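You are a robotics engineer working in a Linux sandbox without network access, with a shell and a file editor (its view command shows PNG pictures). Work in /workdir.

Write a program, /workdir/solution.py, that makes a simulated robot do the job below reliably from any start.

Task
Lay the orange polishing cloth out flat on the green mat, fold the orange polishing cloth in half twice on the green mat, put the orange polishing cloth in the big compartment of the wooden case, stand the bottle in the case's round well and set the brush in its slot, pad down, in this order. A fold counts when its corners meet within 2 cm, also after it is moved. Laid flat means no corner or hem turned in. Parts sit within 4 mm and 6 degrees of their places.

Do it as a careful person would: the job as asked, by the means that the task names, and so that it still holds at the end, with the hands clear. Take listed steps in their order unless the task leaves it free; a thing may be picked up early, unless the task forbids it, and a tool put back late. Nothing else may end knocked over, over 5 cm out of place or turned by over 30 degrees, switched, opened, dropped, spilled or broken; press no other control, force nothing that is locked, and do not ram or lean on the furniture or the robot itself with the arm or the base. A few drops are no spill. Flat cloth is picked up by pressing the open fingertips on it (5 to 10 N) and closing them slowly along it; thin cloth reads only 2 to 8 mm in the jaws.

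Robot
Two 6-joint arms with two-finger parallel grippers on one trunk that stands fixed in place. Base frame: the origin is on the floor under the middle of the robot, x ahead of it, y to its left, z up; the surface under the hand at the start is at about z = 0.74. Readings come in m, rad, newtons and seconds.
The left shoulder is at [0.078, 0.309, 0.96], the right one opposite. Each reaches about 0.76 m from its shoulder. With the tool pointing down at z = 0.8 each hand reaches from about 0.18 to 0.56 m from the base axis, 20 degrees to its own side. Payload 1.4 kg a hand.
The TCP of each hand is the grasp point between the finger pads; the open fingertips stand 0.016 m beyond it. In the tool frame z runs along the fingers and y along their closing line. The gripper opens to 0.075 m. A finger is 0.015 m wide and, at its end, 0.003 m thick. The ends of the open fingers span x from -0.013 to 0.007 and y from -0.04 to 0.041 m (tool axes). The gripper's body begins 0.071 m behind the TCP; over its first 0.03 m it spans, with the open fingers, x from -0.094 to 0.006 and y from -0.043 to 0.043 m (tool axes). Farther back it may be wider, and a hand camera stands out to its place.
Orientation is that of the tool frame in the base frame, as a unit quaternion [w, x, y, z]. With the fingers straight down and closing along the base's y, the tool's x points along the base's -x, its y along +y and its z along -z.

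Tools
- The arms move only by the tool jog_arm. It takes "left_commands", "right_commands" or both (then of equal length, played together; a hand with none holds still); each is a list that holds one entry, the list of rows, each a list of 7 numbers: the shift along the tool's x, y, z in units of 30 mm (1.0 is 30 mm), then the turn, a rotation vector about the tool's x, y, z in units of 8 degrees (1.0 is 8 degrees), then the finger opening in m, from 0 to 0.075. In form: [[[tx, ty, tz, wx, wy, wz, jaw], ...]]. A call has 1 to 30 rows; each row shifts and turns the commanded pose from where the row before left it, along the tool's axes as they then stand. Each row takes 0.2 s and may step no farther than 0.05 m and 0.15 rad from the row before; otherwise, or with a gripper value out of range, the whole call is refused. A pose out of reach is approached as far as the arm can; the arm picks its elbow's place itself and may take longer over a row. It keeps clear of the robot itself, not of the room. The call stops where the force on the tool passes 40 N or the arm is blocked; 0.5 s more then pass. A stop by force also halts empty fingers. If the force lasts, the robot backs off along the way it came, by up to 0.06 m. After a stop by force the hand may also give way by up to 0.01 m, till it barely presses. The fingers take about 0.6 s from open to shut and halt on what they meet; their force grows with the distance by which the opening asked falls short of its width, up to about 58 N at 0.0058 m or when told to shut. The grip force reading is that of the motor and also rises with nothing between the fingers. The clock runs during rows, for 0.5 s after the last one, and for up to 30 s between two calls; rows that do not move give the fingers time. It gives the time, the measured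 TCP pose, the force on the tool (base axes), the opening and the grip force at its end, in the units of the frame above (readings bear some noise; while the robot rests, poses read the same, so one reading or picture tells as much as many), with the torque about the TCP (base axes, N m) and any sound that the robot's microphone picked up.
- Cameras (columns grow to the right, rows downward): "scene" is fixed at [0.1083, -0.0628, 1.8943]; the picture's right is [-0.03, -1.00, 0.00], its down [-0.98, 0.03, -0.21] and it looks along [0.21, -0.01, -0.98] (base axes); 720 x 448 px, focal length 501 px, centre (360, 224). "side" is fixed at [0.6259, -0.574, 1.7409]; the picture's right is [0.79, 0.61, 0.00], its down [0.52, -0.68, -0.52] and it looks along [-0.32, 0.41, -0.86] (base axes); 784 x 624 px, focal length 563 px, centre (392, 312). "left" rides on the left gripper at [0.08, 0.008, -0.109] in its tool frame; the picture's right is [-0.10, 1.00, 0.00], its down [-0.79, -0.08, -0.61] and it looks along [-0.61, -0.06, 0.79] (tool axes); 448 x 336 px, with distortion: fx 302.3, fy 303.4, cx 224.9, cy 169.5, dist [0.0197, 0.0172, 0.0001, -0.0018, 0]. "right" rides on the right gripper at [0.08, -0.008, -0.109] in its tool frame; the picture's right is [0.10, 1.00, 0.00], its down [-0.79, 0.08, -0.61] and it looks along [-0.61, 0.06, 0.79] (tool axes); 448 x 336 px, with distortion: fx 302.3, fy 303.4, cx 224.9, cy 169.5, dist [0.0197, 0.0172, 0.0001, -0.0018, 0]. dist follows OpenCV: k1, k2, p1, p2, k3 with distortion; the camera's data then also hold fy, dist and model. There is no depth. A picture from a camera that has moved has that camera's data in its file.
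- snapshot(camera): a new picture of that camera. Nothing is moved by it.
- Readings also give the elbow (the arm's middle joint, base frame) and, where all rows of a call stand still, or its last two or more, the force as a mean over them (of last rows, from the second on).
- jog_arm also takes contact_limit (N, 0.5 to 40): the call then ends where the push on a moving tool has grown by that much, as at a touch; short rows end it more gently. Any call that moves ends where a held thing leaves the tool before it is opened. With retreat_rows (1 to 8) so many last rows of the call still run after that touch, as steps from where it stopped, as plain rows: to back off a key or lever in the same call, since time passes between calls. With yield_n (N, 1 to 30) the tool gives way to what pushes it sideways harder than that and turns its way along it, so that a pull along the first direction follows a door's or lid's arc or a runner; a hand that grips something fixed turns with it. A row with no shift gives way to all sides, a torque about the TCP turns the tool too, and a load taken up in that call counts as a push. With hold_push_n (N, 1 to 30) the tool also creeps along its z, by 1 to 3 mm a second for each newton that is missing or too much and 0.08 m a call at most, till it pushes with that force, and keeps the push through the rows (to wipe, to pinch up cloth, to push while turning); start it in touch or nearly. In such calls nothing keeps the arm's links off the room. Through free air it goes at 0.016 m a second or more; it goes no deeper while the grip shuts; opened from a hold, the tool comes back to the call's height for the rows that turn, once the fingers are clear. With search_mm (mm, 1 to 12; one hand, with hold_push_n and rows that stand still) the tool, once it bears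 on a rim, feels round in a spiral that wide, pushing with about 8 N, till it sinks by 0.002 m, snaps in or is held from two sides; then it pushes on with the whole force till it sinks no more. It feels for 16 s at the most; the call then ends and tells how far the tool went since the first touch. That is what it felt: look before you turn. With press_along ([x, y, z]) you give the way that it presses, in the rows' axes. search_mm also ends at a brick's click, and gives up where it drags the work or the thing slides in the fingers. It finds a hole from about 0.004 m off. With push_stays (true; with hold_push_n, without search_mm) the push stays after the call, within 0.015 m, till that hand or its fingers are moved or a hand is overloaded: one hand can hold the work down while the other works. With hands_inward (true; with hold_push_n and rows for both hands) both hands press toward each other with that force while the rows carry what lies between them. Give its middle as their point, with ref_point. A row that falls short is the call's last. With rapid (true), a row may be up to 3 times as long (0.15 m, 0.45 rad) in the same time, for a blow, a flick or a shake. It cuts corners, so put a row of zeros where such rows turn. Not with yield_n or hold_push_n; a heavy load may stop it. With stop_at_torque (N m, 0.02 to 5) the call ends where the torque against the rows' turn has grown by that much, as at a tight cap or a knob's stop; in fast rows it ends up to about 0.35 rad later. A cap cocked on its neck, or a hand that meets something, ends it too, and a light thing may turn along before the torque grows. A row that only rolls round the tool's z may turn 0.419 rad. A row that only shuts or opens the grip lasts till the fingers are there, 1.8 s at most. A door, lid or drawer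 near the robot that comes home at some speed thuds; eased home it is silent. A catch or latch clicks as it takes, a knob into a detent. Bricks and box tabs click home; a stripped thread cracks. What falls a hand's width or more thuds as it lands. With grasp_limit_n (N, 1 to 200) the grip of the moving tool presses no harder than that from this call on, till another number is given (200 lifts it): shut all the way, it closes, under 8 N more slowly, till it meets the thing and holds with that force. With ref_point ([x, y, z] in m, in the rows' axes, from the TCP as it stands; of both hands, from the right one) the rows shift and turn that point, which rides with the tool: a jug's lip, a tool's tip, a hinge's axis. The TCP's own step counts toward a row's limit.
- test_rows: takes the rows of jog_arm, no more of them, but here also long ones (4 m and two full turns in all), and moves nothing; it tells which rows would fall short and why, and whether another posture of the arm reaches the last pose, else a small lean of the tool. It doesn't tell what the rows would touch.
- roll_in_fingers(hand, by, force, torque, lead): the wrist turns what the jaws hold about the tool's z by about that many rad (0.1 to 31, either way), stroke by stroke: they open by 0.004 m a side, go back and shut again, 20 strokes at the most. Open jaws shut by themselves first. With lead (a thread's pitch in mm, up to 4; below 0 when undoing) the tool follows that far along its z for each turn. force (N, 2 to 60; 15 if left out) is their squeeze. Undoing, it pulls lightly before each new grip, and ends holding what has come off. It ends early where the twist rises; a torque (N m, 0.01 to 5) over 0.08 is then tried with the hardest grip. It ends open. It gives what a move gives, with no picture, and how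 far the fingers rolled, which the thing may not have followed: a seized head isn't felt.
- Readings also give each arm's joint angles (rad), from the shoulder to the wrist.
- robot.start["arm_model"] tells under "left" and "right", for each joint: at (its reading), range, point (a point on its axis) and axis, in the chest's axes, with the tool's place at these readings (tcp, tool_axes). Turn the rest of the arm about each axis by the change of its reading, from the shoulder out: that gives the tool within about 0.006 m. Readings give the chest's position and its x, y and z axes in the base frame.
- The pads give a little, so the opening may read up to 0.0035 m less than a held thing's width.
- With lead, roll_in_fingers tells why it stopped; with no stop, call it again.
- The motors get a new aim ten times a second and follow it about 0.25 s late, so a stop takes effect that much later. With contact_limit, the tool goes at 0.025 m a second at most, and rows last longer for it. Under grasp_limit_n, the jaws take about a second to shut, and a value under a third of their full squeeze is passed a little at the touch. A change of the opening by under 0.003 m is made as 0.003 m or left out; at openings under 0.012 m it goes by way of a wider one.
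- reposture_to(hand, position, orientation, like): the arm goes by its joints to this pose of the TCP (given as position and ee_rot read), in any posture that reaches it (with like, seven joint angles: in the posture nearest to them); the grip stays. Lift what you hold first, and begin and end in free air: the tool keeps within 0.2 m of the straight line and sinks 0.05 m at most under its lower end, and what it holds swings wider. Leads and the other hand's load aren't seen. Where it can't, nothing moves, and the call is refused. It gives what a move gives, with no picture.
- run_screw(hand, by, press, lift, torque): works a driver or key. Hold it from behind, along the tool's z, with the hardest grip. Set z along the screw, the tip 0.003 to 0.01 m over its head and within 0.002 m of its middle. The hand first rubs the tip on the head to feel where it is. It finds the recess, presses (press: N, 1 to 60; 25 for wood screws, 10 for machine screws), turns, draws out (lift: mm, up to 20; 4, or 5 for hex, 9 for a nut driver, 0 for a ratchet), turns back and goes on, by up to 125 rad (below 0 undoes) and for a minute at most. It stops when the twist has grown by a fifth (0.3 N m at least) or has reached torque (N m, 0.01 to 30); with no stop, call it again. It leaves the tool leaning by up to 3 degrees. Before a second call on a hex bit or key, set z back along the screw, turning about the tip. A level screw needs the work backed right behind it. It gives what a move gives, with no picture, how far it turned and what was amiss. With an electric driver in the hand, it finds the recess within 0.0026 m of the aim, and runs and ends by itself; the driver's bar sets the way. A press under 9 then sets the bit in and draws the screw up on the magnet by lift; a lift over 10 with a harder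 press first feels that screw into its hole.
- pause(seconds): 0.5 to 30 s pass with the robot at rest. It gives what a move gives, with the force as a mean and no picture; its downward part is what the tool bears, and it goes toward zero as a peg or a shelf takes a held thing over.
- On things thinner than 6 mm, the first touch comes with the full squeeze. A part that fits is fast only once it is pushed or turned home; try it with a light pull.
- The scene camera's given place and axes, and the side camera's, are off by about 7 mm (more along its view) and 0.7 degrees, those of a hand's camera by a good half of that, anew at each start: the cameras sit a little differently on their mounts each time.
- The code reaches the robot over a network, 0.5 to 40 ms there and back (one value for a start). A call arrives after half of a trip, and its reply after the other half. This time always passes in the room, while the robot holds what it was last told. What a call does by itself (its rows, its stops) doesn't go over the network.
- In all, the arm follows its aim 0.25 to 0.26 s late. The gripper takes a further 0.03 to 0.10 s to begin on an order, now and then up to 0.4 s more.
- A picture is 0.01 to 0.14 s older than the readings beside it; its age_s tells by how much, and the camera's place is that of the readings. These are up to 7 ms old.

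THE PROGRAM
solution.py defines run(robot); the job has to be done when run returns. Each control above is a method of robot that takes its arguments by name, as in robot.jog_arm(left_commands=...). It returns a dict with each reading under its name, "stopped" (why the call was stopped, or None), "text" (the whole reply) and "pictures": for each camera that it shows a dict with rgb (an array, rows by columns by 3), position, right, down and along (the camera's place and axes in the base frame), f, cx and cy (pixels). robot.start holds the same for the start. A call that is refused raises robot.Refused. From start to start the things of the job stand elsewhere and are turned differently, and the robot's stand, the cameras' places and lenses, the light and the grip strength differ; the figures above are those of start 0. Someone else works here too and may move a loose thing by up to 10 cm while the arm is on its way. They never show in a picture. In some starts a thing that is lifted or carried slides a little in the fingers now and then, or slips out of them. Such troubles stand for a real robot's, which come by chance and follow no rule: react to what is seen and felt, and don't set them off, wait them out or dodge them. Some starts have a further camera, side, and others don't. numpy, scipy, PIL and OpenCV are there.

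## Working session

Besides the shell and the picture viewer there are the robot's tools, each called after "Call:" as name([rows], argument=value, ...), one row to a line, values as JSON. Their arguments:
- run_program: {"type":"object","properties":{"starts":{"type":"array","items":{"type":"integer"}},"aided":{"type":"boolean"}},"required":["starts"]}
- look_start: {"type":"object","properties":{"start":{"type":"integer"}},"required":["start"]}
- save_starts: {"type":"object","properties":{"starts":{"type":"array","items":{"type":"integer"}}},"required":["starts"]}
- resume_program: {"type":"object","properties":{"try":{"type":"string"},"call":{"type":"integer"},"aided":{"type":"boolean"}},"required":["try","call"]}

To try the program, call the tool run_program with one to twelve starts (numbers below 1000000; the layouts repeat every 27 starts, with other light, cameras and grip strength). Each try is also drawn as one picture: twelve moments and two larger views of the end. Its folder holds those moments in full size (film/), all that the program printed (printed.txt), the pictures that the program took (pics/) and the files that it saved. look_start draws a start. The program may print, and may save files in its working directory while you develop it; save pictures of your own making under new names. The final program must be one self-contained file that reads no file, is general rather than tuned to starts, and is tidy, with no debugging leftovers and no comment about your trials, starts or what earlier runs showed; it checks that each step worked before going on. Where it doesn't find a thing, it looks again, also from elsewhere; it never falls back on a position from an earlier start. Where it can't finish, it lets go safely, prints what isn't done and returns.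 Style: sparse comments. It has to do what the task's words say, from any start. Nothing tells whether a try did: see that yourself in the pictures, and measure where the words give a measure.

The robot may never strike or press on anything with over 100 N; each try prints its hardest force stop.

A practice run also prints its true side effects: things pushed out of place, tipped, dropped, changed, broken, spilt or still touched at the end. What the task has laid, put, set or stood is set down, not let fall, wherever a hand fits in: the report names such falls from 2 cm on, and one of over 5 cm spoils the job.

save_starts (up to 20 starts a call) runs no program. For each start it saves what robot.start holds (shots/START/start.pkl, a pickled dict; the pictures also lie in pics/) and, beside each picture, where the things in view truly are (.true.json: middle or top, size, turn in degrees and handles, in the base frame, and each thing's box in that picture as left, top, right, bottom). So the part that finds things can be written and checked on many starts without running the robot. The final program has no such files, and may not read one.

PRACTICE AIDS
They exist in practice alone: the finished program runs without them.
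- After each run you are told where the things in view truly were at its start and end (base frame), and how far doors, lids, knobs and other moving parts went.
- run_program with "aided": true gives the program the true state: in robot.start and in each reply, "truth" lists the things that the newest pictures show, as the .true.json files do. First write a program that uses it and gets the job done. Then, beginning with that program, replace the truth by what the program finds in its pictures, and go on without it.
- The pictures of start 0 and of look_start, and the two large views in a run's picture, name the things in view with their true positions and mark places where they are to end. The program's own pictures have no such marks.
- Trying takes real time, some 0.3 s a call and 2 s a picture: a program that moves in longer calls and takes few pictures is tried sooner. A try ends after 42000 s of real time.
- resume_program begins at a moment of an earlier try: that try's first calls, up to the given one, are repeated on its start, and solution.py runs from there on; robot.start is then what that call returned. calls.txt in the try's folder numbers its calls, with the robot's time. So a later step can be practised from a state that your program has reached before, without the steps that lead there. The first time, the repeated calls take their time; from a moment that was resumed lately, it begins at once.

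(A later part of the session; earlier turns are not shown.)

```bash
cd /workdir && cat src/h_run.py && cat src/b_hands.py && cat tools/v96.sh && cat src/exp96.py src/exp92.py
```

```text
# ---------------------------------------------------------------- the job

def job(rig):
    """Yields what is still to be done, before each step."""
    yield "the cloth, the bottle and the brush"
    rig.calibrate()
    locate_case(rig)
    say(rig, 'cal')  # DEV
    put_cloth_away(rig)
    yield "the bottle and the brush"
    stow(rig, Bottle)
    yield "the brush"
    stow(rig, Brush)
    yield "the bottle"
    if not is_stowed(rig, Bottle):
        stow(rig, Bottle)
    yield "the cloth"
    must(is_packed(rig), "it no longer lies folded in the case")


def run(robot):
    rig, left_over = Rig(robot), None
    try:
        for left_over in job(rig):
            pass
        print("The cloth, the bottle and the brush are in the case.")
    except (Failed, robot.Refused) as trouble:
        print("Not put away: %s (%s)." % (left_over, trouble))
    for finish in (put_down, put_down):
        with suppress(Failed, robot.Refused):
            return finish(rig)


# ---------------------------------------------------------------- fingertips on the table

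POINT = np.array([0.005, 0, TIP])
HULL = np.array([[0.115, 0.03, -0.085], [0.115, -0.03, -0.085], [-0.094, 0.043, -0.071],
                 [-0.094, -0.043, -0.071], [0.006, 0.043, -0.071], [0.006, -0.043, -0.071]])
BALLS = np.array([[-0.01, 0, -0.035, 0.028], [-0.045, 0, -0.1, 0.055], [-0.045, 0, -0.165, 0.067],
                  [-0.05, 0, -0.23, 0.065], [0.085, 0, -0.11, 0.035]])
ROLL = 1.8
GAP = 0.046
LIGHT = 0.3


def tipped(xy, height, R):
    """The pose that puts the fingertips at this place."""
    return at(xy, height) - R @ POINT, R


def tip(arm):
    p, R = arm.pose
    return p + R @ POINT - at([0, 0])


def facing(R):
    """The yaw of an orientation, whatever its lean."""
    axis = np.cross(R[:, 2], -UP)
    upright = rot(unit(axis) * np.arctan2(norm(axis), -R[2, 2])) @ R
    return heading(-upright[:, 0])


def clearance(rig, pose):
    """How far the gripper's body and camera keep off the table, the things on it and the trunk."""
    p, R = pose
    hull = p + HULL @ R.T - at([0, 0])
    gaps = hull[:, 2]
    for centre, half, top in rig.obstacles:
        gaps = np.minimum(gaps, np.maximum((np.abs(hull[:, :2] - centre) - half).max(1) - 0.012, hull[:, 2] - top))
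    wrist, lens = p + R @ WRIST, p + R @ BALLS[4, :3]
    return np.array([gaps.min() - 0.008, max(wrist[0] - 0.22, wrist[2] - 1.03),
                     max(lens[0] - 0.2, lens[2] - 0.93, abs(lens[1]) - 0.38)])


def clear(rig, pose):
    return clearance(rig, pose).min() > 0


def apart(poses):
    """The gap between the two hands."""
    sets = []
    for arm, (p, R) in poses.items():
        pivots = arm.chain(arm.joints((p, R))[0])[1]
        sets.append((np.vstack([p + BALLS[:, :3] @ R.T, pivots[3], (pivots[2] + pivots[3]) / 2]),
                     np.r_[BALLS[:, 3], 0.053, 0.045]))
    (a, ra), (b, rb) = sets
    return (np.linalg.norm(a[:, None] - b, axis=2) - ra[:, None] - rb).min()


def rollable(arm, xy, yaw):
    return arm.bearing(xy) + np.clip(wrap(yaw - arm.bearing(xy)), -ROLL, ROLL)


def reach(rig, arm, xy, height, yaw, least=0.0, skew=0.0):
    """Fingertips at this place, leaning by `least` or as much more as is needed; `skew` keeps the wrist to its side."""
    out = arm.bearing(xy) - arm.sign * skew
    axis = np.array([np.sin(out), -np.cos(out), 0])
    upright, best = tool(rollable(arm, xy, yaw)), None
    for tilt in np.r_[np.arange(least, 1.45, 0.04), np.arange(least - 0.04, -0.6, -0.04)]:
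        pose = tipped(xy, height, rot(tilt * axis) @ upright)
        margin = arm.margin(pose) if clear(rig, pose) else -9
        if margin > 0.12:
            return pose
        if best is None or margin > best[0]:
            best = margin, pose
    return best[1]


def nearest(rig, arm, xy, height, R, beside=None):
    """Fingertips at this place, the tool turned from R no more than joints, trunk and the other hand's pose demand."""
    ideal = tipped(xy, height, R)
    shift, turned = arm.nominal(ideal)[0] - ideal[0], arm.nominal(ideal)[1]

    def misses(change):
        pose = tipped(xy, height, rot(change) @ R)
        room = apart({arm: pose, rig.other(arm): beside}) - 0.03 if beside else 0
        slack = arm.joints((pose[0] + shift, rot(change) @ turned))[1] - 0.12
        return np.r_[change * [1, 1, 1.5], 15 * np.minimum(np.r_[slack, 6 * clearance(rig, pose), 6 * room], 0)]

    return tipped(xy, height, rot(least_squares(misses, np.zeros(3), xtol=1e-3).x) @ R)


def carry(rig, paths, speed=0.2, least=0.3, skew=0.0, **options):
    """Takes fingertips through waypoints (x, y, height, yaw); `least` and `skew` hold for both hands, or come in pairs."""
    least, skew = (dict(zip(rig.arms, np.broadcast_to(value, 2))) for value in (least, skew))
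    last = {arm: np.r_[arm.aim[0] + arm.aim[1] @ POINT - at([0, 0]), facing(arm.aim[1])] for arm in paths}
    tilt = {arm: np.arccos(min(1, -arm.aim[1][2, 2])) for arm in paths}
    goals = {arm: [] for arm in paths}
    for i in range(max(len(path) for path in paths.values())):
        ends = {arm: np.array(path[min(i, len(path) - 1)], float) for arm, path in paths.items()}
        for arm in paths:
            for w in (last[arm], ends[arm]):
                w[3] = rollable(arm, w, w[3])
        count = max(max(norm(ends[a][:3] - last[a][:3]) / (0.2 * speed), abs(ends[a][3] - last[a][3]) / 0.11)
                    for a in paths)
        count = max(1, int(np.ceil(count)))
        for arm, k in product(paths, range(count)):
            w = last[arm] + (ends[arm] - last[arm]) * (k + 1) / count
            tilt[arm] += np.clip(least[arm] - tilt[arm], -0.07, 0.07)
            goals[arm].append(reach(rig, arm, w[:2], w[2], w[3], tilt[arm], skew[arm]))
        last = ends
    return rig.move(goals, speed=0.21, **options)


def pinch_tool(rig, arm, xy, ridge, slack=0.7, least=0.0, beside=None, flips=(0, np.pi)):
    """An orientation that sets both fingertips down, about `ridge` running between them, or None."""
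    out, other = arm.bearing(xy), rig.other(arm)
    options = product(flips, np.linspace(-slack, slack, 2 * int(slack / 0.1) + 1), np.arange(least, 0.66, 0.05))
    options = sorted(options, key=lambda o: 2 * abs(o[1]) + 1.2 * o[2] + 0.3 * abs(wrap(ridge + o[0] + o[1] - out)))
    for (margin, room), (flip, turn, tilt) in product(((0.1, 0.04), (0.1, 0.015), (0.04, 0.015)), options):
        yaw = ridge + flip + turn
        if abs(wrap(yaw - out)) < ROLL + 0.15 * (len(flips) == 1):
            R = tool(yaw, tilt * np.sign(np.cos(yaw - out)))
            low = tipped(xy, 0, R)
            if (arm.margin(low) > margin and arm.margin(tipped(xy, 0.03, R)) > margin - 0.02 and clear(rig, low)
                    and apart({arm: low, other: beside or other.aim}) > room):
                return R
    return None


def hover(rig, places, gap, height=0.07):
    """Holds each hand over its place so that its camera has the place in sight."""
    poses = {}
    for arm, (xy, R) in places.items():
        sight = R @ unit([-0.36, 0, 1])
        p = at(xy) - R @ arm.lens
        poses[arm] = p + sight * (TABLE + height - (p + R @ POINT)[2]) / sight[2], R
        if arm.margin(poses[arm]) < 0.02 or not clear(rig, poses[arm]):
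            poses[arm] = reach(rig, arm, xy, height, facing(R), np.arccos(min(1, -R[2, 2])))
    return rig.swing(poses, jaw=gap)


def pinch(rig, places, gap=GAP, push=6.0, floor=0.0, ease=0.0, light=LIGHT):
    """Each arm presses its open fingertips on the cloth at its (xy, orientation) and shuts them.
    At the opening `ease` they stop pressing: the ridge then stands, and stays in their middle."""
    def bear(steps):
        rig.send({arm: [(arm.pressing(tipped(xy, floor, R), force), jaw) for force, jaw in steps]
                  for arm, (xy, R) in places.items()})
        if gap > 0.07: print('   jog', *['%s x%.1f z%.1f l%.1f' % (a.side[0], 1e3 * (tip(a)[0] - xy[0]), 1e3 * tip(a)[2], np.degrees(rotvec(a.pose[1] @ R.T)[1])) for a, (xy, R) in places.items()])  # DEV

    down = {arm: [tipped(xy, floor + h, R) for h in (0.03, 0.008)] for arm, (xy, R) in places.items()}
    if not rig.move(down, speed=0.12, jaw=gap):
        return None
    bear([(force, gap) for force in np.linspace(0, push, 4)])
    if ease:
        bear([(push, jaw) for jaw in np.linspace(gap, ease, int((gap - ease) / 0.005) + 1)[1:]] + [(light, ease)] * 3)
        bear([(light, jaw) for jaw in np.linspace(ease, 0, 5)[1:]])
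    else:
        rig.grip(list(places), 0, 4 if gap < 0.061 and push < 9 else 12)
    rig.move({arm: tipped(xy, floor + 0.015, R) for arm, (xy, R) in places.items()}, speed=0.1)
    return all([clasps(arm) for arm in places])


def clasps(arm):
    """Whether there is cloth in the shut jaws; if so, each move from now on watches that it stays."""
    arm.holding = 0.0007 if arm.width > 0.0007 else 0.0
    return bool(arm.holding)


def unclasp(rig, arms, gap):
    for arm in arms:
        arm.holding = 0.0
    rig.grip(arms, gap, 2)


def back_off(rig, arms):
    """Draws each hand back along its fingers and up."""
    poses = {arm: arm.aim for arm in arms if tip(arm)[2] < 0.13}
    if poses:
        rig.swing({arm: (p - 0.04 * R[:, 2] + UP * max(0.01, 0.06 - tip(arm)[2]), R) for arm, (p, R) in poses.items()})


def let_go(rig, arms, gap=0.025):
    unclasp(rig, arms, gap)
    back_off(rig, arms)


def iron(rig, places, gap, push):
    """Undoes a pinch: the fingertips bear lightly on the cloth and spread it as they open."""
    rig.move({arm: tipped(xy, 0.006, R) for arm, (xy, R) in places.items()}, speed=0.1)
    for arm in places:
        arm.holding = 0.0
    rig.send({arm: [(arm.pressing(tipped(xy, 0, R), push), t * gap) for t in (0, 0, 0.25, 0.5, 0.75, 1, 1)]
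              for arm, (xy, R) in places.items()})
    rig.move({arm: [tipped(xy, h, R) for h in (0.01, 0.04)] for arm, (xy, R) in places.items()}, speed=0.12)


def stroke(rig, strokes):
    """Each arm sets its shut fingertips on the cloth and drags it along its (from, to)."""
    def along(arm, share, height):
        start, end = strokes[arm]
        return nearest(rig, arm, start + (end - start) * share, height, tools[arm])

    tools = {}
    for arm, (start, end) in strokes.items():
        far = max(start, end, key=lambda xy: norm(xy - arm.base))
        yaw = arm.bearing(far) - 1.5 * arm.sign * (norm(far - arm.base) > 0.57)
        tools[arm] = reach(rig, arm, far, 0.01, yaw, 0.3)[1]
    above = {arm: reach(rig, arm, strokes[arm][0], 0.06, facing(R), np.arccos(-R[2, 2])) for arm, R in tools.items()}
    stages = above, *({arm: along(arm, share, 0) for arm in tools} for share in (0, 1))
    must(min(map(apart, stages)) > 0.015, "there is no room for both hands")
    must(rig.swing(above, jaw=0))
    must(rig.move({arm: [along(arm, 0, height) for height in (0.03, 0.006)] for arm in tools}, speed=0.12))
    count = 1 + int(max(norm(end - start) for start, end in strokes.values()) / 0.01)
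    shares = np.r_[0, 0, np.arange(1, count + 1) / count, 1]
    must(rig.send({arm: [(arm.pressing(along(arm, t, 0), 3.0), 0) for t in shares] for arm in tools}))
    rig.move({arm: [along(arm, 1, height) for height in (0.01, 0.03)] for arm in tools}, speed=0.12)
    rig.park()
echo "VAR.update($1)" > src/var.py; echo "$2" >> src/var.py
python3 tools/build.py $(cat tools/ALL) ${EXP:-exp96} var @210_start86:221 @210_start93:227 @210_start81:195 @210_start87:238 @210_start97:397 @210_start84:179
def main(robot):
    global LIMIT
    LIMIT = 9999
    rig = begin(robot)
    fold_twice(rig, survey(rig))
def main(robot):
    global LIMIT
    LIMIT = 850
    rig = begin(robot); locate_case(rig); VAR["n"] = int(rig.mat.centre[0] * 1e5)
    try:
      for attempt in range(20):
        try:
            shape = spread(rig, attempt > 0); say(rig, 'flat')
            LIMIT += 200
            try:
                fold_and_pack(rig, shape); say(rig, 'PACKED True %s' % spreadof(rig))
            finally: LIMIT -= 200
        except Setback as s: print('  again', s)
        if rig.robot.t > LIMIT - 130: break
        if not any(arm.holding for arm in rig.arms): fetch(rig)
    except Failed as f: print('FAILED', f)
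    LIMIT = rig.robot.t + 260
    put_down(rig)
    stow(rig, Bottle); stow(rig, Brush)
    print('END', is_stowed(rig, Bottle)); rig.park()
```

```bash
cd /workdir && cat src/dev.py && sed -n 1,110p src/a_core.py
```

```text
# ---- DEV
import pickle, base64, time as _time
np.set_printoptions(precision=3, suppress=True, linewidth=170)
import builtins
def print(*a, **k):
    with open('log.txt', 'a') as f: builtins.print(*a, file=f, **k)
LIMIT = 600
class Spy:
    def __init__(s, robot):
        s.r = robot; s.start = robot.start; s.Refused = robot.Refused; s.truth = {}; s.n = 0; s.t = 0
        s.note(robot.start)
    def note(s, r):
        for x in r.get('truth', []): s.truth[x['name']] = x
        s.t = r.get('time', s.t)
    def __getattr__(s, k):
        def f(**kw):
            if s.t > LIMIT: raise Failed('dev limit')
            r = getattr(s.r, k)(**kw); s.n += 1; s.note(r)
            if k == 'jog_arm':
                for l in r['text'].split('\n'):
                    if 'out of reach' in l: print('   !', s.n, l[:170])
                if r['stopped'] and 'contact_limit' not in kw: print('   ! stopped', s.n, r['stopped'][11:90], [f.name for f in __import__('traceback').extract_stack()][-5:-2], r['left_wrist_force'], r['right_wrist_force'], r['left_position'], r['right_position'])
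            return r
        return f
def tru(rig, P):
    P = np.array(P, float); m = np.array(rig.robot.truth['green mat']['top'])
    P[..., :2] = (P[..., :2] - m[:2]) @ rig.mat.R[:2, :2].T + rig.mat.centre
    return P
def own(rig): return tru(rig, rig.robot.truth['orange polishing cloth']['own_corners'])
def mm(v): return np.round(np.asarray(v) * 1000).astype(int).tolist()
_states = {}
def checkpoint(rig, **extra):
    _states[rig.robot.n] = dict(mat=(rig.mat.centre, rig.mat.yaw), fixed=rig.fixed, wood=rig.wood, obstacles=rig.obstacles, case=rig.case and (rig.case.p, rig.case.R), extra=extra, truth=dict(rig.robot.truth),
        arms=[(a.error, a.command, a.jaw, a.holding, a.body) for a in rig.arms])
    pickle.dump(_states, open('state.pkl', 'wb'))
def say(rig, what, look=False, **extra):
    if look: keep(rig, what, rig.overview()[::-1])
    checkpoint(rig, **extra)
    t = rig.robot.truth.get('orange polishing cloth')
    if t is None or what in ('over', 'stowed', 'cal'): print('[%d %.0fs] %s' % (rig.robot.n, rig.robot.t, what)); return
    print('[%d %.0fs] %s open %.2f top %d' % (rig.robot.n, rig.robot.t, what, t['lies_open'], 1000 * (t['top_z'] - TABLE)),
          str(mm(own(rig) - at(rig.mat.centre))).replace(' ', ''), 'w', mm([a.width * 10 for a in rig.arms]))
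    if t['top_z'] < 0.7: raise Failed('fell')
def begin(robot):
    rig = Rig(Spy(robot))
    if RESUME:
        now = np.r_[rig.left.reading[0], rig.right.reading[0]]
        def off(z):
            a, b = z[1]['truth'].get('orange polishing cloth'), rig.robot.truth.get('orange polishing cloth')
            return norm(np.r_[z[1]['arms'][0][1][0], z[1]['arms'][1][1][0]] - now) + (norm(np.array(a['own_corners']) - b['own_corners']) if b else 0)
        n, s = min(pickle.loads(base64.b64decode(RESUME)), key=off)
        if 'orange polishing cloth' not in rig.robot.truth:
            rig.robot.snapshot(camera='scene'); n, s = min(pickle.loads(base64.b64decode(RESUME)), key=off); n += 1
        rig.mat = Mat(*s['mat']); rig.fixed = s['fixed']; rig.robot.n = n
        rig.robot.truth = {**s['truth'], **rig.robot.truth}
        for a, z in zip(rig.arms, s['arms']): a.error, a.command, a.jaw, a.holding, a.body = z
        for a in rig.arms: a.error = np.r_[a.error, 0, 0, 0][:20]; a.holding *= not (a.holding < 0.001 and a.width > 0.015)
        rig.wood, rig.obstacles = s['wood'], s['obstacles']
        rig.order = s.get('order', [0, 1, 2, 3]); rig.extra = s['extra']; rig.edge = -0.185
        if s.get('case'): rig.case = Case(*s['case'])
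        if not any(a.holding for a in rig.arms) and all(tip(a)[2] > 0.15 for a in rig.arms):
            for a in rig.arms: a.astray = True; a.command = a.nominal(rig.home(a))
            rig.park()
    else:
        rig.calibrate(); say(rig, 'cal')
    return rig
real_run = run
def spreadof(rig):
    c = own(rig); return '%d/%d' % (mm(np.linalg.norm(c[:, None, :2] - c[:, :2], axis=2).max()), mm(np.linalg.norm(c[:, None] - c, axis=2).max()))
def run(robot):
    try: main(robot)
    except Exception:
        import traceback; print('EXC', traceback.format_exc().strip().split('\n')[-1], [(f.name, f.lineno) for f in traceback.extract_tb(__import__('sys').exc_info()[2])][1:-2])
_data = []; _moved = []
def keep(rig, label, views, **extra):
    t = rig.robot.truth.get('orange polishing cloth')
    _data.append(dict(label=label, n=rig.robot.n, views=[dict(v.__dict__) for v in views], mat=(rig.mat.centre, rig.mat.yaw), own=own(rig) if t else None,
                      truth=dict(rig.robot.truth), tips=[tip(a) if a.holding else None for a in rig.arms], **extra))
    pickle.dump(_data[-1], open('d%03d.pkl' % len(_data), 'wb'))
def tell(rig, what, thing, view=None):
    name = {'Bottle': 'cleaner bottle', 'Brush': 'record brush', 'Case': 'wooden case'}[type(thing).__name__]
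    t = rig.robot.truth.get(name)
    if view is not None: keep(rig, what, [view], thing=(type(thing).__name__, thing.p, thing.R))
    if t is None: print('  [%d] %s %s' % (rig.robot.n, what, name), mm(thing.p), 's%.2f' % thing.score); return
    c = thing.p + thing.R[:, 2] * {'Bottle': 0.049, 'Brush': 0.015, 'Case': 0.018}[type(thing).__name__]
    T = tru(rig, t['centre'])
    cs = rig.robot.truth.get('wooden case')
    print('  [%d] %-9s %-6s err %s s%.2f tilt %.1f/%s yaw %.1f/%s' % (rig.robot.n, what, name.split()[-1], np.round((c - T) * 1000, 1), thing.score, np.degrees(np.arccos(min(1, thing.R[2, 2]))), t['tilt'],
          np.degrees(heading(thing.R[:, 0]) - rig.mat.yaw), t['yaw'] + 90), 'in case', mm(np.array(t['centre']) - [*cs['centre'][:2], TABLE]) if cs else '')
def shot(rig, arm, label): keep(rig, label, [rig.look(arm)])
def all3(rig, label, third='side'):
    for cam in (rig.left, rig.right, third if third in rig.fixed else 'scene'): shot(rig, cam, label)
def closeups(rig, what):
    rig.park(); views = rig.overview()[::-1]
    c = at(tru(rig, rig.robot.truth['orange polishing cloth']['centre']))
    keep(rig, what, views + [inspect(rig, rig.left, c, 0.17)])
    rig.park(); say(rig, what)

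def rel(rig, name, yaw, cam=None):
    shot(rig, cam or rig.right, 'f'); checkpoint(rig); c = own(rig); Rz = rot([0, 0, yaw])
    c = c[getattr(rig, 'order', [0, 1, 2, 3])]
    print('  [%d] %-6s' % (rig.robot.n, name), spreadof(rig), str(mm(((c[1:] - c[0]) @ Rz))).replace(' ', ''), 'b', mm([*rig.mat.local(c[0]), c[0, 2] - TABLE]))
def ordered(rig):
    c = rig.mat.local(own(rig)); c -= c.mean(0)
    rig.order = [int(np.argmax(c @ k)) for k in ((1, 1), (-1, 1), (-1, -1), (1, -1))]
def gauge(rig, what):
    if not rig.robot.truth: return
    rig.robot.snapshot(camera='side' if 'side' in rig.fixed else 'scene'); c = own(rig)
    print('   gauge', what, '%d' % (100 * np.linalg.norm(c[:, None] - c, axis=2).sum() / 2 / 1.708), 'low', mm(c[:, 2].min() - TABLE))
"""Spread, fold and pack the polishing cloth, then stow the bottle and the brush."""
import re
from collections import namedtuple
from contextlib import suppress
from itertools import chain, product

import cv2
import numpy as np
from scipy import ndimage as ndi
from scipy.optimize import least_squares
from scipy.spatial import ConvexHull
from scipy.spatial.transform import Rotation

TABLE = 0.74
MAT_HALF = np.array([0.15, 0.18])
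OPEN = 0.075
TIP = 0.016
UP = np.array([0.0, 0.0, 1.0])
DOWN = np.diag([-1.0, 1.0, -1.0])


class Failed(Exception):
    pass


class Setback(Failed):
    """A step went wrong in a way that another try may mend."""


def must(done, what="a move was cut short"):
    if not done:
        raise Setback(what)


# ---------------------------------------------------------------- geometry

def rot(v):
    return cv2.Rodrigues(np.array(v, float))[0]


def rotvec(R):
    return Rotation.from_matrix(R).as_rotvec()


def norm(v):
    return float(np.linalg.norm(v))


def unit(v):
    v = np.asarray(v, float)
    return v / (np.linalg.norm(v, axis=-1, keepdims=True) + 1e-12)


def heading(v):
    return float(np.arctan2(v[1], v[0]))


def way(angle):
    return np.array([np.cos(angle), np.sin(angle)])


def wrap(angle, period=2 * np.pi):
    return (angle + period / 2) % period - period / 2


def at(xy, height=0.0):
    return np.array([xy[0], xy[1], TABLE + height])


def tool(yaw, tilt=0.0, lean=0.0):
    """Fingers down, closing across `yaw`; tilt swings them towards `yaw`, lean to its left."""
    return rot([0, 0, yaw]) @ rot([lean, 0, 0]) @ rot([0, -tilt, 0]) @ DOWN


def blend(a, b, t):
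    return a[0] + (b[0] - a[0]) * t, a[1] @ rot(rotvec(a[1].T @ b[1]) * t)


class View:
    """A picture with the pose of its camera."""

    def __init__(self, pic):
        self.rgb = np.asarray(pic["rgb"])
        self.pos = np.array(pic["position"], float)
        axes = np.array([pic["right"], pic["down"], pic["along"]], float).T
        self.R = Rotation.from_matrix(axes).as_matrix()
        self.K = np.array([[pic["f"], 0, pic["cx"] - 0.5],
                           [0, pic.get("fy", pic["f"]), pic["cy"] - 0.5], [0, 0, 1]], float)
        self.dist = np.array(pic.get("dist", np.zeros(5)), float)
        self.hidden = np.zeros(self.rgb.shape[:2], np.uint8)

    def hide(self, points):
        hull = cv2.convexHull(np.round(self.project(points)).astype(np.int32))
        cv2.fillConvexPoly(self.hidden, hull, 1)
        cv2.polylines(self.hidden, [hull], True, 1, 4)

    def tones(self, pixels):
        tones = chroma(self.rgb, 0.6 * pixels) * np.float32([2, 1.5, 1])
        return np.where(self.hidden[..., None], np.nan, tones)

    def rays(self, uv):
        uv = np.asarray(uv, float).reshape(-1, 1, 2)
        flat = cv2.undistortPoints(uv, self.K, self.dist).reshape(-1, 2)
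        return unit(np.c_[flat, np.ones(len(flat))])

    def hit(self, uv, height=0.0):
        d = self.rays(uv) @ self.R.T
        return self.pos + d * ((TABLE + height - self.pos[2]) / np.minimum(d[:, 2], -1e-3))[:, None]

    def project(self, points):
```

```bash
cd /workdir && sed -n 110,652p src/a_core.py
```

```text
    def project(self, points):
        c = (np.asarray(points, float) - self.pos) @ self.R
        z = np.maximum(c[..., 2], 1e-3)
        x, y = np.clip(c[..., 0] / z, -3, 3), np.clip(c[..., 1] / z, -3, 3)
        k1, k2, p1, p2, k3 = self.dist
        r2 = np.minimum(x * x + y * y, 1.5)
        gain = 1 + r2 * (k1 + r2 * (k2 + r2 * k3))
        u = x * gain + 2 * p1 * x * y + p2 * (r2 + 2 * x * x)
        v = y * gain + p1 * (r2 + 2 * y * y) + 2 * p2 * x * y
        uv = np.stack([u * self.K[0, 0] + self.K[0, 2], v * self.K[1, 1] + self.K[1, 2]], -1)
        uv[c[..., 2] < 1e-3] = -1e4
        return uv

    def sample(self, image, points, fill=0.0):
        """Values of `image` where these 3-D points (a 2-D array of them) appear."""
        uv = self.project(points).astype(np.float32)
        return cv2.remap(image.astype(np.float32), uv[..., 0], uv[..., 1], cv2.INTER_LINEAR,
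                         borderValue=(fill,) * 4)


class Grid:
    """A square raster on the table: rows run along x, columns along y."""

    def __init__(self, centre, half, step):
        self.step = step
        self.origin = np.array(centre[:2], float) - half
        n = int(round(2 * half / step)) + 1
        self.xy = self.origin + np.stack(np.mgrid[:n, :n], -1) * step

    def points(self, height=0.0):
        return np.dstack([self.xy, np.full(self.xy.shape[:2], TABLE + height)])

    def cell(self, xy):
        return (np.asarray(xy, float)[..., :2] - self.origin) / self.step

    def value(self, image, xy):
        c = self.cell(xy)
        flat = ndi.map_coordinates(image.astype(np.float32), c.reshape(-1, 2).T, order=1)
        return flat.reshape(c.shape[:-1])


# ---------------------------------------------------------------- arms

REST = np.array([0, 0, np.pi / 2, np.pi / 2, np.pi / 2, 0])
LOW = np.array([-2.58, -1.53, 0.50, -1.535, 0.035, -2.059])
HIGH = np.array([2.58, 2.05, 3.05, 1.535, 3.106, 2.059])
WRIST = np.array([-0.044, 0, -0.1663])
FINGERTIPS = np.array([[0.0056, -0.0396, TIP], [0.0056, 0.0396, TIP]])
FINGER = [np.array([(x, y, z) for z, low, high, thick in part for x in (low, high) for y in (0, thick)]) for part in (
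    ((TIP, -0.013, 0.007, 0.004), (-0.005, -0.02, 0.008, 0.008)),
    ((-0.005, -0.02, 0.008, 0.008), (-0.07, -0.04, 0.02, 0.03)))]
SAG = np.radians([0, 0.033, 0.06, 0.22, 0.2, 0])
STIFFNESS = np.array([80, 80, 80, 10, 10, 10])
PLAY = np.radians([0, 0, 0, 0.08, 0.14, 0])
# base shift and tilt, six joint zeros, camera shift and turn, the base's own share of shift and yaw
PRIOR = np.array([0.02, 0.012, 0.003, 0.004, 0.014, 0.012, 0.008, 0.01, 0.05, 0.025, 0.06,
                  0.006, 0.004, 0.007, 0.007, 0.005, 0.005, 0.006, 0.006, 0.012])


class Arm:
    """Kinematics of one arm, as read from the motors and as calibrated against the mat."""

    def __init__(self, side, start):
        self.side = side
        self.sign = s = 1 if side == "left" else -1
        self.base = np.array([0.06, 0.3 * s])
        self.pivots = np.array([[0.06, 0, 0.9191], [0.08, 0, 0.96], [0.08, 0, 1.224], [0.325, 0, 1.284],
                                [0.3645, 0, 1.21], [0.325, 0, 1.1747]]) + [0, 0.3 * s, 0]
        self.axes = np.array([[0, 0, -s], [0, 1, 0], [0, 1, 0], [0, 1, 0], [s, 0, 0], [0, 0, s]], float)
        self.rest_tcp = np.array([0.281, 0.3 * s, 1.0437])
        self.lens = np.array([0.0802, 0.0078, -0.1102] if s > 0 else [0.0792, -0.0067, -0.1089])
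        self.lens_axes = rot(np.radians([-28.45, -31.36, 91.71] if s > 0 else [-30.55, -27.72, 81.04]))
        self.error = np.zeros(len(PRIOR))
        self.jaw = OPEN
        self.holding = 0.0
        self.body = 0.0
        self.astray = False
        self.read(start)
        self.command = self.reading

    def read(self, reply):
        w, x, y, z = reply[self.side + "_ee_rot"]
        self.reading = (np.array(reply[self.side + "_position"], float),
                        Rotation.from_quat([x, y, z, w]).as_matrix())
        self.q = np.array(reply[self.side + "_joint angles"], float)[[0, 1, 3, 4, 5, 6]]
        self.width = reply[self.side + "_grip_width"]
        self.grip = reply[self.side + "_grasp_force"]
        self.force = np.array(reply.get(self.side + "_mean force", reply[self.side + "_wrist_force"]), float)

    def chain(self, q, R=np.eye(3), t=np.zeros(3)):
        pivots, axes = np.zeros((6, 3)), np.zeros((6, 3))
        for i, (o, a) in enumerate(zip(self.pivots, self.axes)):
            pivots[i], axes[i] = R @ o + t, R @ a
            turn = rot(a * (q[i] - REST[i]))
            R, t = R @ turn, t + R @ (o - turn @ o)
        return (R @ self.rest_tcp + t, R @ DOWN), pivots, axes

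    def joints(self, pose):
        """Joint angles for a pose, and how far each stays inside its range."""
        p, R = pose
        w = p + R @ WRIST - [*self.base, 0.96]
        yaw = np.arctan2(w[1], w[0])
        M = rot([0, 0, -yaw]) @ R @ DOWN
        pitch, swing = np.arctan2(M[0, 2], M[2, 2]), np.arcsin(np.clip(-M[1, 2], -1, 1))
        roll = np.arctan2(M[1, 0], M[1, 1])
        r, z = np.hypot(w[0], w[1]) - 0.02 + 0.074 * np.sin(pitch), w[2] + 0.074 * np.cos(pitch)
        upper, fore = 0.264, np.hypot(0.245, 0.06)
        c = (r * r + z * z - upper ** 2 - fore ** 2) / (2 * upper * fore)
        bend = np.arccos(np.clip(c, -1, 1))
        shoulder = np.arctan2(r, z) - np.arctan2(fore * np.sin(bend), upper + fore * np.cos(bend))
        elbow = bend - np.arctan2(0.245, 0.06)
        s = self.sign
        q = np.array([-s * yaw, shoulder, elbow, pitch - shoulder - elbow, s * swing, s * roll]) + REST
        slack = q - LOW
        slack[2] = 1.07 * (0.966 - c)
        return q, np.minimum(slack, HIGH - q)

    def true_chain(self, q):
        (p, R), o, a = self.chain(q)
        wrist = p + R @ WRIST
        masses = np.array([1.2, 1.0, 0.45, 0.4, 0.35, 0.75])
        centres = np.array([(o[1] + o[2]) / 2, (o[2] + o[3]) / 2, o[3], (o[3] + wrist) / 2, wrist,
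                            p + R @ [-0.035, 0, -0.09]])
        load = np.zeros(6)
        for i, first in ((1, 0), (2, 1), (3, 3), (4, 4)):
            arm = masses[first:] @ (centres[first:] - o[i])
            load[i] = 9.81 * (a[i, 1] * arm[0] - a[i, 0] * arm[1])
        e = self.error
        # Of the base's error, less shows as the elbow straightens; the mat's share of it stays.
        own, tilt = np.array([e[6:9] @ [-0.084, 0.18, 0.24] + e[17], e[18], e[2]]), np.array([e[3], e[4], 0])
        lever, slip = np.cross(a[2], o[3] - o[2]), own + np.cross(tilt, o[3] - o[0])
        shown = (1 + (slip @ (o[3] - o[1]) / (0.155 * abs(lever @ (o[3] - o[1])) + 1e-5)) ** 20) ** -0.05
        R = rot(shown * tilt - (1 - shown) * e[19] * UP)
        q = q + e[5:11] + SAG * load + PLAY * np.tanh(load / 0.1)
        return self.chain(q, R, e[:3] - (1 - shown) * own + o[0] - R @ o[0])

    def true(self, pose):
        """Where the tool really is when the motors read `pose`."""
        q = self.joints(pose)[0]
        (p0, R0), (p1, R1) = self.chain(q)[0], self.true_chain(q)[0]
        return p1 + pose[0] - p0, R1 @ rot(rotvec(R0.T @ pose[1]))

    def nominal(self, pose):
        guess = pose
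        for _ in range(6):
            p, R = self.true(guess)
            guess = guess[0] + pose[0] - p, rot(rotvec(pose[1] @ R.T @ guess[1]))
            if norm(pose[0] - p) < 0.0005:
                break
        return guess

    def margin(self, pose):
        rough = self.joints(pose)[1].min()
        return self.joints(self.nominal(pose))[1].min() if -0.2 < rough < 0.35 else rough

    @property
    def pose(self):
        return self.true(self.reading)

    @property
    def aim(self):
        return self.true(self.command)

    def pressing(self, pose, newtons, point=(0, 0, TIP)):
        """The command under which this point of the tool at `pose` bears straight down with this force."""
        q = self.joints(self.nominal(pose))[0]
        (p, R), o, a = self.chain(q)
        return self.chain(q - newtons * np.cross(a, p + R @ point - o)[:, 2] / STIFFNESS)[0]

    def bearing(self, xy):
        return heading(np.asarray(xy)[:2] - self.base)

    def camera(self, pose):
        e = self.error
        return pose[0] + pose[1] @ (self.lens + e[11:14]), pose[1] @ self.lens_axes @ rot(e[14:17])

    def place(self, view):
        """Gives a hand picture the true pose of its camera."""
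        if not hasattr(view, "reading"):
            R = view.R @ self.lens_axes.T
            view.reading = (view.pos - R @ self.lens, R)
        view.tool = self.true(view.reading)
        view.pos, view.R = self.camera(view.tool)
        return view

    def slopes(self, view):
        """The twist of the camera for a change of each part of the error."""
        q, error, twists = self.joints(view.reading)[0], self.error, []
        p0, R0 = self.camera(self.true_chain(q)[0])
        for self.error in error + 1e-4 * np.eye(len(error)):
            p, R = self.camera(self.true_chain(q)[0])
            twists.append([*(p - p0), *(R @ R0.T)[[2, 0, 1], [1, 2, 0]]])
        self.error = error
        return np.array(twists).T / 1e-4

    def calibrate(self, views, mat):
        edges = [(v, v.rays(uv)) for v in views for uv in [mat_edge(v)] if len(uv) > 10]
        tips = find_fingertips(views)
        if len(edges) < 4:
            return False
        loose = np.linalg.inv(np.diag(np.repeat([0.0004, 0.0012], 3) ** 2))
        for k in range(18):
            H, g = np.diag(1 / PRIOR ** 2), -self.error / PRIOR ** 2
            misses = []
            for view, rays in edges:
                self.place(view)
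                r, J = mat.misfit(view.pos, view.R, rays)
                misses.append(np.abs(r))
                T = self.slopes(view)
                Jw = J / (1.44 * (1 + (r / max(1.0, 40 * 0.75 ** k)) ** 2))[:, None]
                keep = T.T @ loose @ np.linalg.inv(loose + J.T @ Jw)
                H += keep @ J.T @ Jw @ T
                g -= keep @ Jw.T @ r
            for tip, ray in zip(FINGERTIPS, tips):
                axes = self.lens_axes @ rot(self.error[14:17])
                c = axes.T @ (tip - self.lens - self.error[11:14])
                P = np.array([[1, 0, -c[0] / c[2]], [0, 1, -c[1] / c[2]]]) / c[2] / 0.0018
                J = np.zeros((2, len(PRIOR)))
                J[:, 11:14], J[:, 14:17] = -P @ axes.T, P @ np.cross(np.eye(3), c)
                r = (c[:2] / c[2] - ray[:2] / ray[2]) / 0.0018
                w = 1 / (1 + (norm(r) / max(4.0, 100 * 0.5 ** k)) ** 2)
                H += w * J.T @ J
                g -= w * J.T @ r
            self.error = self.error + np.linalg.solve(H, g) * min(1, 4 * 0.82 ** k)
        for view in views:
            self.place(view)
        self.fit = np.median(np.concatenate(misses))
        return self.fit < 0.8


def find_fingertips(views):
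    light = np.median([v.rgb.astype(np.float32).sum(2) for v in views], 0)
    found = []
    for left in (90, 250):
        patch = light[85:190, left:left + 110]
        dark = cv2.resize(patch, None, fx=4, fy=4) < np.percentile(patch, [3, 60]).mean()
        v, u = np.nonzero(largest(dark))
        top = v < v.min() + 6
        found.append([(u[top].mean() + 0.5) / 4 - 0.5 + left, v.min() / 4 + 84.5])
    return views[0].rays(found)


def largest(mask):
    labels, count = ndi.label(mask)
    return labels == np.argmax(np.bincount(labels[mask])) if count else mask


# ---------------------------------------------------------------- the mat

def greenness(rgb, blur=0.8):
    im = cv2.GaussianBlur(rgb.astype(np.float32), (0, 0), blur)
    light = im.sum(2) + 10
    green = (im[..., 1] - im[..., 0]) / light
    return green, light, (green > 0.03) & (im[..., 1] > im[..., 2]) & (light > 120)


def chroma(rgb, blur=0.7):
    """Redness, yellowness and brightness, all as logarithms."""
    log = np.log(cv2.GaussianBlur(rgb.astype(np.float32), (0, 0), blur) + 4)
    return np.dstack([log[..., 0] - log[..., 1], log[..., 1] - log[..., 2], log[..., 0]])


def mat_edge(view):
    """Sub-pixel points where the mat meets the bare table."""
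    green, light, mask = greenness(view.rgb)
    mask = cv2.morphologyEx(mask.astype(np.uint8), cv2.MORPH_OPEN, np.ones((3, 3), np.uint8))
    steps = np.arange(-5, 5.01, 0.5)
    found = [np.zeros((0, 2))]
    for c in cv2.findContours(mask, cv2.RETR_EXTERNAL, cv2.CHAIN_APPROX_NONE)[0]:
        if cv2.contourArea(c) < 300:
            continue
        c = c[:, 0].astype(float)
        t = unit(np.roll(c, -4, 0) - np.roll(c, 4, 0))
        out = np.c_[-t[:, 1], t[:, 0]]
        P = c[:, None] + out[:, None] * steps[:, None]
        G, L = (ndi.map_coordinates(a, [P[..., 1], P[..., 0]], order=1) for a in (green, light))
        good = (G[:, 0] > 0.05) & (G[:, -1] < -0.04) & (G[:, -1] > -0.19) & (L.min(1) > 0.65 * L[:, 0])
        D = G * L
        f = (D - D[:, -1:]) / (D[:, :1] - D[:, -1:] + 1e-6)
        i, n = np.maximum(np.argmax(f < 0.5, 1), 1), np.arange(len(c))
        k = steps[i - 1] + 0.5 * (f[n, i - 1] - 0.5) / (f[n, i - 1] - f[n, i] + 1e-6)
        found.append((c + out * k[:, None])[good][::3])
    return np.vstack(found)


class Mat:
    """The mat is the common reference of all cameras and both arms."""

    def __init__(self, centre, yaw):
        self.centre, self.yaw = np.array(centre, float), yaw
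        self.R = rot([0, 0, yaw])

    def point(self, x, y):
        return self.centre + self.R[:2, :2] @ [x, y]

    def local(self, xy):
        return (np.asarray(xy)[..., :2] - self.centre) @ self.R[:2, :2]

    def misfit(self, pos, R, rays):
        """Miss of each ray from the nearest edge, in pixels, and its slope by a twist of the camera."""
        d = rays @ R.T
        P = pos + d * ((TABLE - pos[2]) / np.minimum(d[:, 2], -1e-3))[:, None]
        local = self.local(P)
        over = np.abs(local) - MAT_HALF
        axis, n = np.argmax(over, 1), np.arange(len(P))
        out, along = self.R.T[axis] * np.sign(local[n, axis])[:, None], self.R.T[1 - axis]
        m = np.cross(P - out * over[n, axis][:, None] - pos, along)
        far = np.linalg.norm(m, axis=1, keepdims=True)
        scale = 302 * np.sign((m * out).sum(1))[:, None]
        return (m * d * scale / far).sum(1), np.c_[np.cross(d, along), np.cross(d, m)] * scale / far

    def table_colour(self, views):
        grid = Grid(self.centre, 0.3, 0.004)
        over = (np.abs(self.local(grid.xy)) - MAT_HALF).max(-1)
        ring = (over > 0.015) & (over < 0.08) & (self.local(grid.xy)[..., 0] > -0.1)
        seen = np.vstack([v.sample(chroma(v.rgb), grid.points(), np.nan)[ring] for v in views])
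        seen = seen[np.isfinite(seen[:, 0])]
        return np.median(seen[(seen[:, 0] > 0.08) & (seen[:, 0] < 0.42) & (seen[:, 2] > 4.3)], 0)

    def table_edge(self, views):
        """The x of the table's near edge: where the colour of the bare strip before the mat ends."""
        xs = -MAT_HALF[0] - np.arange(0.012, 0.12, 0.001)
        points = np.array([[at(self.point(x, y)) for y in np.arange(-0.25, 0.2, 0.005)] for x in xs])
        found = []
        for view in views:
            tones = view.sample(chroma(view.rgb), points)
            bare = np.abs(tones[0] - self.table_colour([view])).sum(-1) < 0.5
            found += list(xs[np.argmax(np.abs(tones - tones[0]).sum(-1) > 0.45, 0)][bare])
        return float(np.median(found))

    def align(self, view):
        """Corrects the pose of a fixed camera."""
        rays = view.rays(mat_edge(view))
        if len(rays) < 30:
            return
        pos, R, x = view.pos, view.R, np.zeros(6)
        sigma = np.repeat([0.012, 0.012], 3)
        for k in range(10):
            r, J = self.misfit(pos + x[:3], rot(x[3:]) @ R, rays)
            Jw = J / (0.3 * (1 + (r / max(0.4, 10 * 0.5 ** k)) ** 2))[:, None]
            x -= np.linalg.solve(J.T @ Jw + np.diag(1 / sigma ** 2), Jw.T @ r + x / sigma ** 2)
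        view.pos, view.R = pos + x[:3], rot(x[3:]) @ R


def find_mat(views):
    fits = []
    for view in views:
        grid = Grid([0.5, 0.0], 0.6, 0.004)
        seen = largest(ndi.binary_opening(view.sample(greenness(view.rgb)[2], grid.points()) > 0.5))
        if seen.sum() * grid.step ** 2 < 0.5 * 4 * MAT_HALF.prod():
            continue
        centre, size, angle = cv2.minAreaRect(grid.xy[seen].astype(np.float32))
        if np.abs(np.sort(size) - 2 * MAT_HALF).max() < 0.025:
            yaw = np.radians(angle) + (np.pi / 2 if size[0] > size[1] else 0)
            fits.append([*centre, wrap(yaw, np.pi)])
    if fits:
        x, y, yaw = np.mean(fits, 0)
        return Mat([x, y], yaw)
    return None


# ---------------------------------------------------------------- motion

class Rig:
    """Both arms and all cameras, in the frame that the mat defines."""

    def __init__(self, robot):
        self.robot = robot
        self.left, self.right = self.arms = [Arm(side, robot.start) for side in ("left", "right")]
        self.fixed = {name: None for name in ("scene", "side") if name in robot.start["pictures"]}
        self.mat = self.edge = self.case = None
        self.wood = {}
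        self.obstacles = []
        self.curl = 0.003

    def other(self, arm):
        return self.left if arm is self.right else self.right

    def read(self, reply):
        for arm in self.arms:
            arm.read(reply)
        for arm in self.arms:
            if arm.holding and arm.width < arm.holding:
                arm.holding = 0.0
                raise Setback("the %s hand lost its hold" % arm.side)

    def jog(self, steps, **options):
        """Plays the first steps in one call; returns how many are behind it, and why it ended early if it did."""
        rows, done, after = {arm: [] for arm in steps[0]}, 0, []
        while done < len(steps) and len(after) < 30:
            parts = 1
            for arm, ((p, R), _) in steps[done].items():
                p0, R0 = arm.command
                length = max(norm(p - p0) / 0.048, norm(rotvec(R0.T @ R)) / 0.145)
                parts = max(parts, np.ceil(length / (3 if options.get("rapid") else 1)))
            for arm, (pose, arm.jaw) in steps[done].items():
                (p0, R0), (p, R) = arm.command, blend(arm.command, pose, 1 / parts)
                row = np.r_[R0.T @ (p - p0) / 0.03, np.degrees(rotvec(R0.T @ R)) / 8]
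                rows[arm].append([*np.where(np.abs(row) < 1e-6, 0, row).tolist(), float(arm.jaw)])
                arm.command = p, R
            done += parts == 1
            after.append((done, {arm: arm.command for arm in rows}))
        reply = self.robot.jog_arm(**{arm.side + "_commands": [rows[arm]] for arm in rows}, **options)
        halt = reply["stopped"] or "".join(re.findall(r".*out of reach.*", reply["text"]))
        if halt:
            row = re.search(r"row (\d+)", halt)
            done, poses = after[min(int(row.group(1)), len(after)) - 1 if row else -1]
            for arm in rows:
                arm.read(reply)
                arm.command = arm.reading if reply["stopped"] or arm.side + " hand" in halt else poses[arm]
                arm.astray = True
        self.read(reply)
        return done, halt

    def send(self, plan, **options):
        """Plays lists of (nominal pose, jaw); returns whether all of it was carried out, or very nearly."""
        steps = [{arm: own[min(i, len(own) - 1)] for arm, own in plan.items()}
                 for i in range(max(len(own) for own in plan.values()))]
        halts = 0
        while steps:
            done, halt = self.jog(steps, **options)
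            if halt:
                halts += 1
                short = [float(metres) for metres in re.findall(r"short by ([\d.]+) m", halt)]
                if halts > 6 or "left the tool" not in halt and max(short, default=1) > 0.02:
                    return False
                done = done if short else max(done - 1, 0)
            steps = steps[done:]
        return True

    def move(self, goals, speed=0.2, jaw=None, rest=0, **options):
        """Takes each arm through its list of true poses, all in step, on straight lines."""
        goals = {arm: [poses] if isinstance(poses, tuple) else poses for arm, poses in goals.items()}
        plan = {arm: [] for arm in goals}
        last = {arm: arm.aim for arm in goals}
        for i in range(max(len(poses) for poses in goals.values())):
            ends = {arm: poses[min(i, len(poses) - 1)] for arm, poses in goals.items()}
            count = max(max(norm(ends[a][0] - last[a][0]) / (0.2 * min(speed, 0.21)),
                            norm(rotvec(last[a][1].T @ ends[a][1])) / min(0.125, speed)) for a in goals)
            count = max(1, int(np.ceil(count)))
            for arm in goals:
                width = arm.jaw if jaw is None else jaw
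                plan[arm] += [(arm.nominal(blend(last[arm], ends[arm], (k + 1) / count)), width)
                              for k in range(count)]
            last = ends
        for steps in plan.values():
            steps += steps[-1:] * rest
        return self.send(plan, **options)

    def swing(self, goals, jaw=None, rest=1):
        """Like move, but through free air by the joints, so that no pose on the way is out of reach."""
        spans = {arm: (arm.joints(arm.command)[0], arm.joints(arm.nominal(pose))[0]) for arm, pose in goals.items()}
        count = 1
        for arm, (q0, q1) in spans.items():
            poses = [arm.chain(q0 + (q1 - q0) * t)[0] for t in np.linspace(0, 1, 9)]
            for (p0, R0), (p1, R1) in zip(poses, poses[1:]):
                count = max(count, int(np.ceil(8 * max(norm(p1 - p0) / 0.045, norm(rotvec(R0.T @ R1)) / 0.14))))
        plan = {arm: [] for arm in spans}
        for (arm, (q0, q1)), k in product(spans.items(), range(count + rest)):
            p, R = arm.chain(q0 + (np.clip(q1, LOW + 0.02, HIGH - 0.02) - q0) * min(k + 1, count) / count)[0]
            lift = max(TABLE + 0.045 - p[2] - TIP * R[2, 2], 0)
            plan[arm].append(((p + lift * UP, R), arm.jaw if jaw is None else jaw))
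        return self.send(plan)

    def grip(self, arms, jaw, rows=1, **options):
        return self.send({arm: [(arm.command, arm.jaw + (jaw - arm.jaw) * (k + 1) / rows) for k in range(rows)]
                          for arm in arms}, **options)

    def look(self, camera):
        name = camera.side if isinstance(camera, Arm) else camera
        view = View(self.robot.snapshot(camera=name)["pictures"][name])
        view.wood = self.wood.get(name)
        if isinstance(camera, Arm):
            camera.place(view)
            view.hidden[262:, 70:] = 1
            for side, part in product((1, -1), FINGER):
                view.hide(view.tool[0] + ((part + [0, camera.width / 2, 0]) * [1, side, 1]) @ view.tool[1].T)
        elif self.fixed[name] is not None:
            view.pos, view.R = self.fixed[name]
        return view

    def overview(self):
        return [self.look(name) for name in self.fixed]

    def home(self, arm, aside=0.52):
        return np.r_[arm.base + 0.242 * way(aside * arm.sign), 0.98], tool((aside - 0.07) * arm.sign, 0.1)

    def park(self, *arms):
        """A halted call leaves the commanded pose in doubt; at home it is set anew."""
        arms = arms or self.arms
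        if self.swing({arm: self.home(arm) for arm in arms}):
            for arm in (arm for arm in arms if arm.astray or norm(arm.reading[0] - arm.command[0]) > 0.015):
                x, y, z, w = Rotation.from_matrix(arm.command[1]).as_quat()
                with suppress(self.robot.Refused):
                    self.read(self.robot.reposture_to(hand=arm.side, position=arm.command[0].tolist(),
                                                      orientation=[w, x, y, z], like=np.insert(arm.q, 2, 0).tolist()))
                    arm.astray = False

    def survey_poses(self, arm, count):
        """Well spread poses from which the hand camera sees the edges of the mat."""
        options = []
        for yaw, tilt, lean, far in product(np.linspace(-1.2, 1.2, 9), np.linspace(-0.4, 0.5, 6),
                                            (-0.35, 0, 0.35), (0.33, 0.40, 0.47)):
            R = tool(arm.bearing(self.mat.centre) + yaw, tilt, lean)
            sight = R @ unit([-0.4, 0, 0.9])
            p = at(self.mat.centre) - far * sight - R @ arm.lens
            q, slack = arm.joints((p, R))
            if slack.min() > 0.1 and sight[2] < -0.6 and p[2] > 0.9 and p[0] > 0.24 and p[1] * arm.sign > -0.14:
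                options.append((q * [2, 1.5, 1.5, 1, 1.5, 0.7], (p, R)))
        chosen = [min(options, key=lambda o: o[0][5])]
        while len(chosen) < count:
            chosen.append(max(options, key=lambda o: min(norm(o[0] - c[0]) for c in chosen)))
        poses = [pose for _, pose in sorted(chosen, key=lambda o: o[0][5])]
        yaw = -arm.sign * arm.bearing(self.mat.centre)
        first, last = (arm.chain([yaw + 0.35 * s, 0.93, 0.63, 1.44, np.pi / 2 + 0.3 * s, 1.25 * s])[0] for s in (-1, 1))
        return [first, *poses, last]

    def calibrate(self):
        self.park()
        for aside in (0.75, 1.0, None):
            views = self.overview()
            self.mat = find_mat(views)
            if self.mat:
                break
            must(aside, "the mat is not to be seen")
            self.swing({arm: self.home(arm, aside) for arm in self.arms})
        for name, view in zip(self.fixed, views):
            self.mat.align(view)
            self.fixed[name] = view.pos, view.R
            self.wood[name] = self.mat.table_colour([view])
        self.edge = self.mat.table_edge(views)
        for arm in self.arms:
            views = []
            for count in (8, 13):
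                for pose in self.survey_poses(arm, count):
                    self.swing({arm: pose})
                    views.append(self.look(arm))
                if arm.calibrate(views, self.mat):
                    break
            else:
                raise Failed("the %s hand's camera does not agree with the mat" % arm.side)
            self.wood[arm.side] = self.mat.table_colour(views)
            self.park(arm)
```

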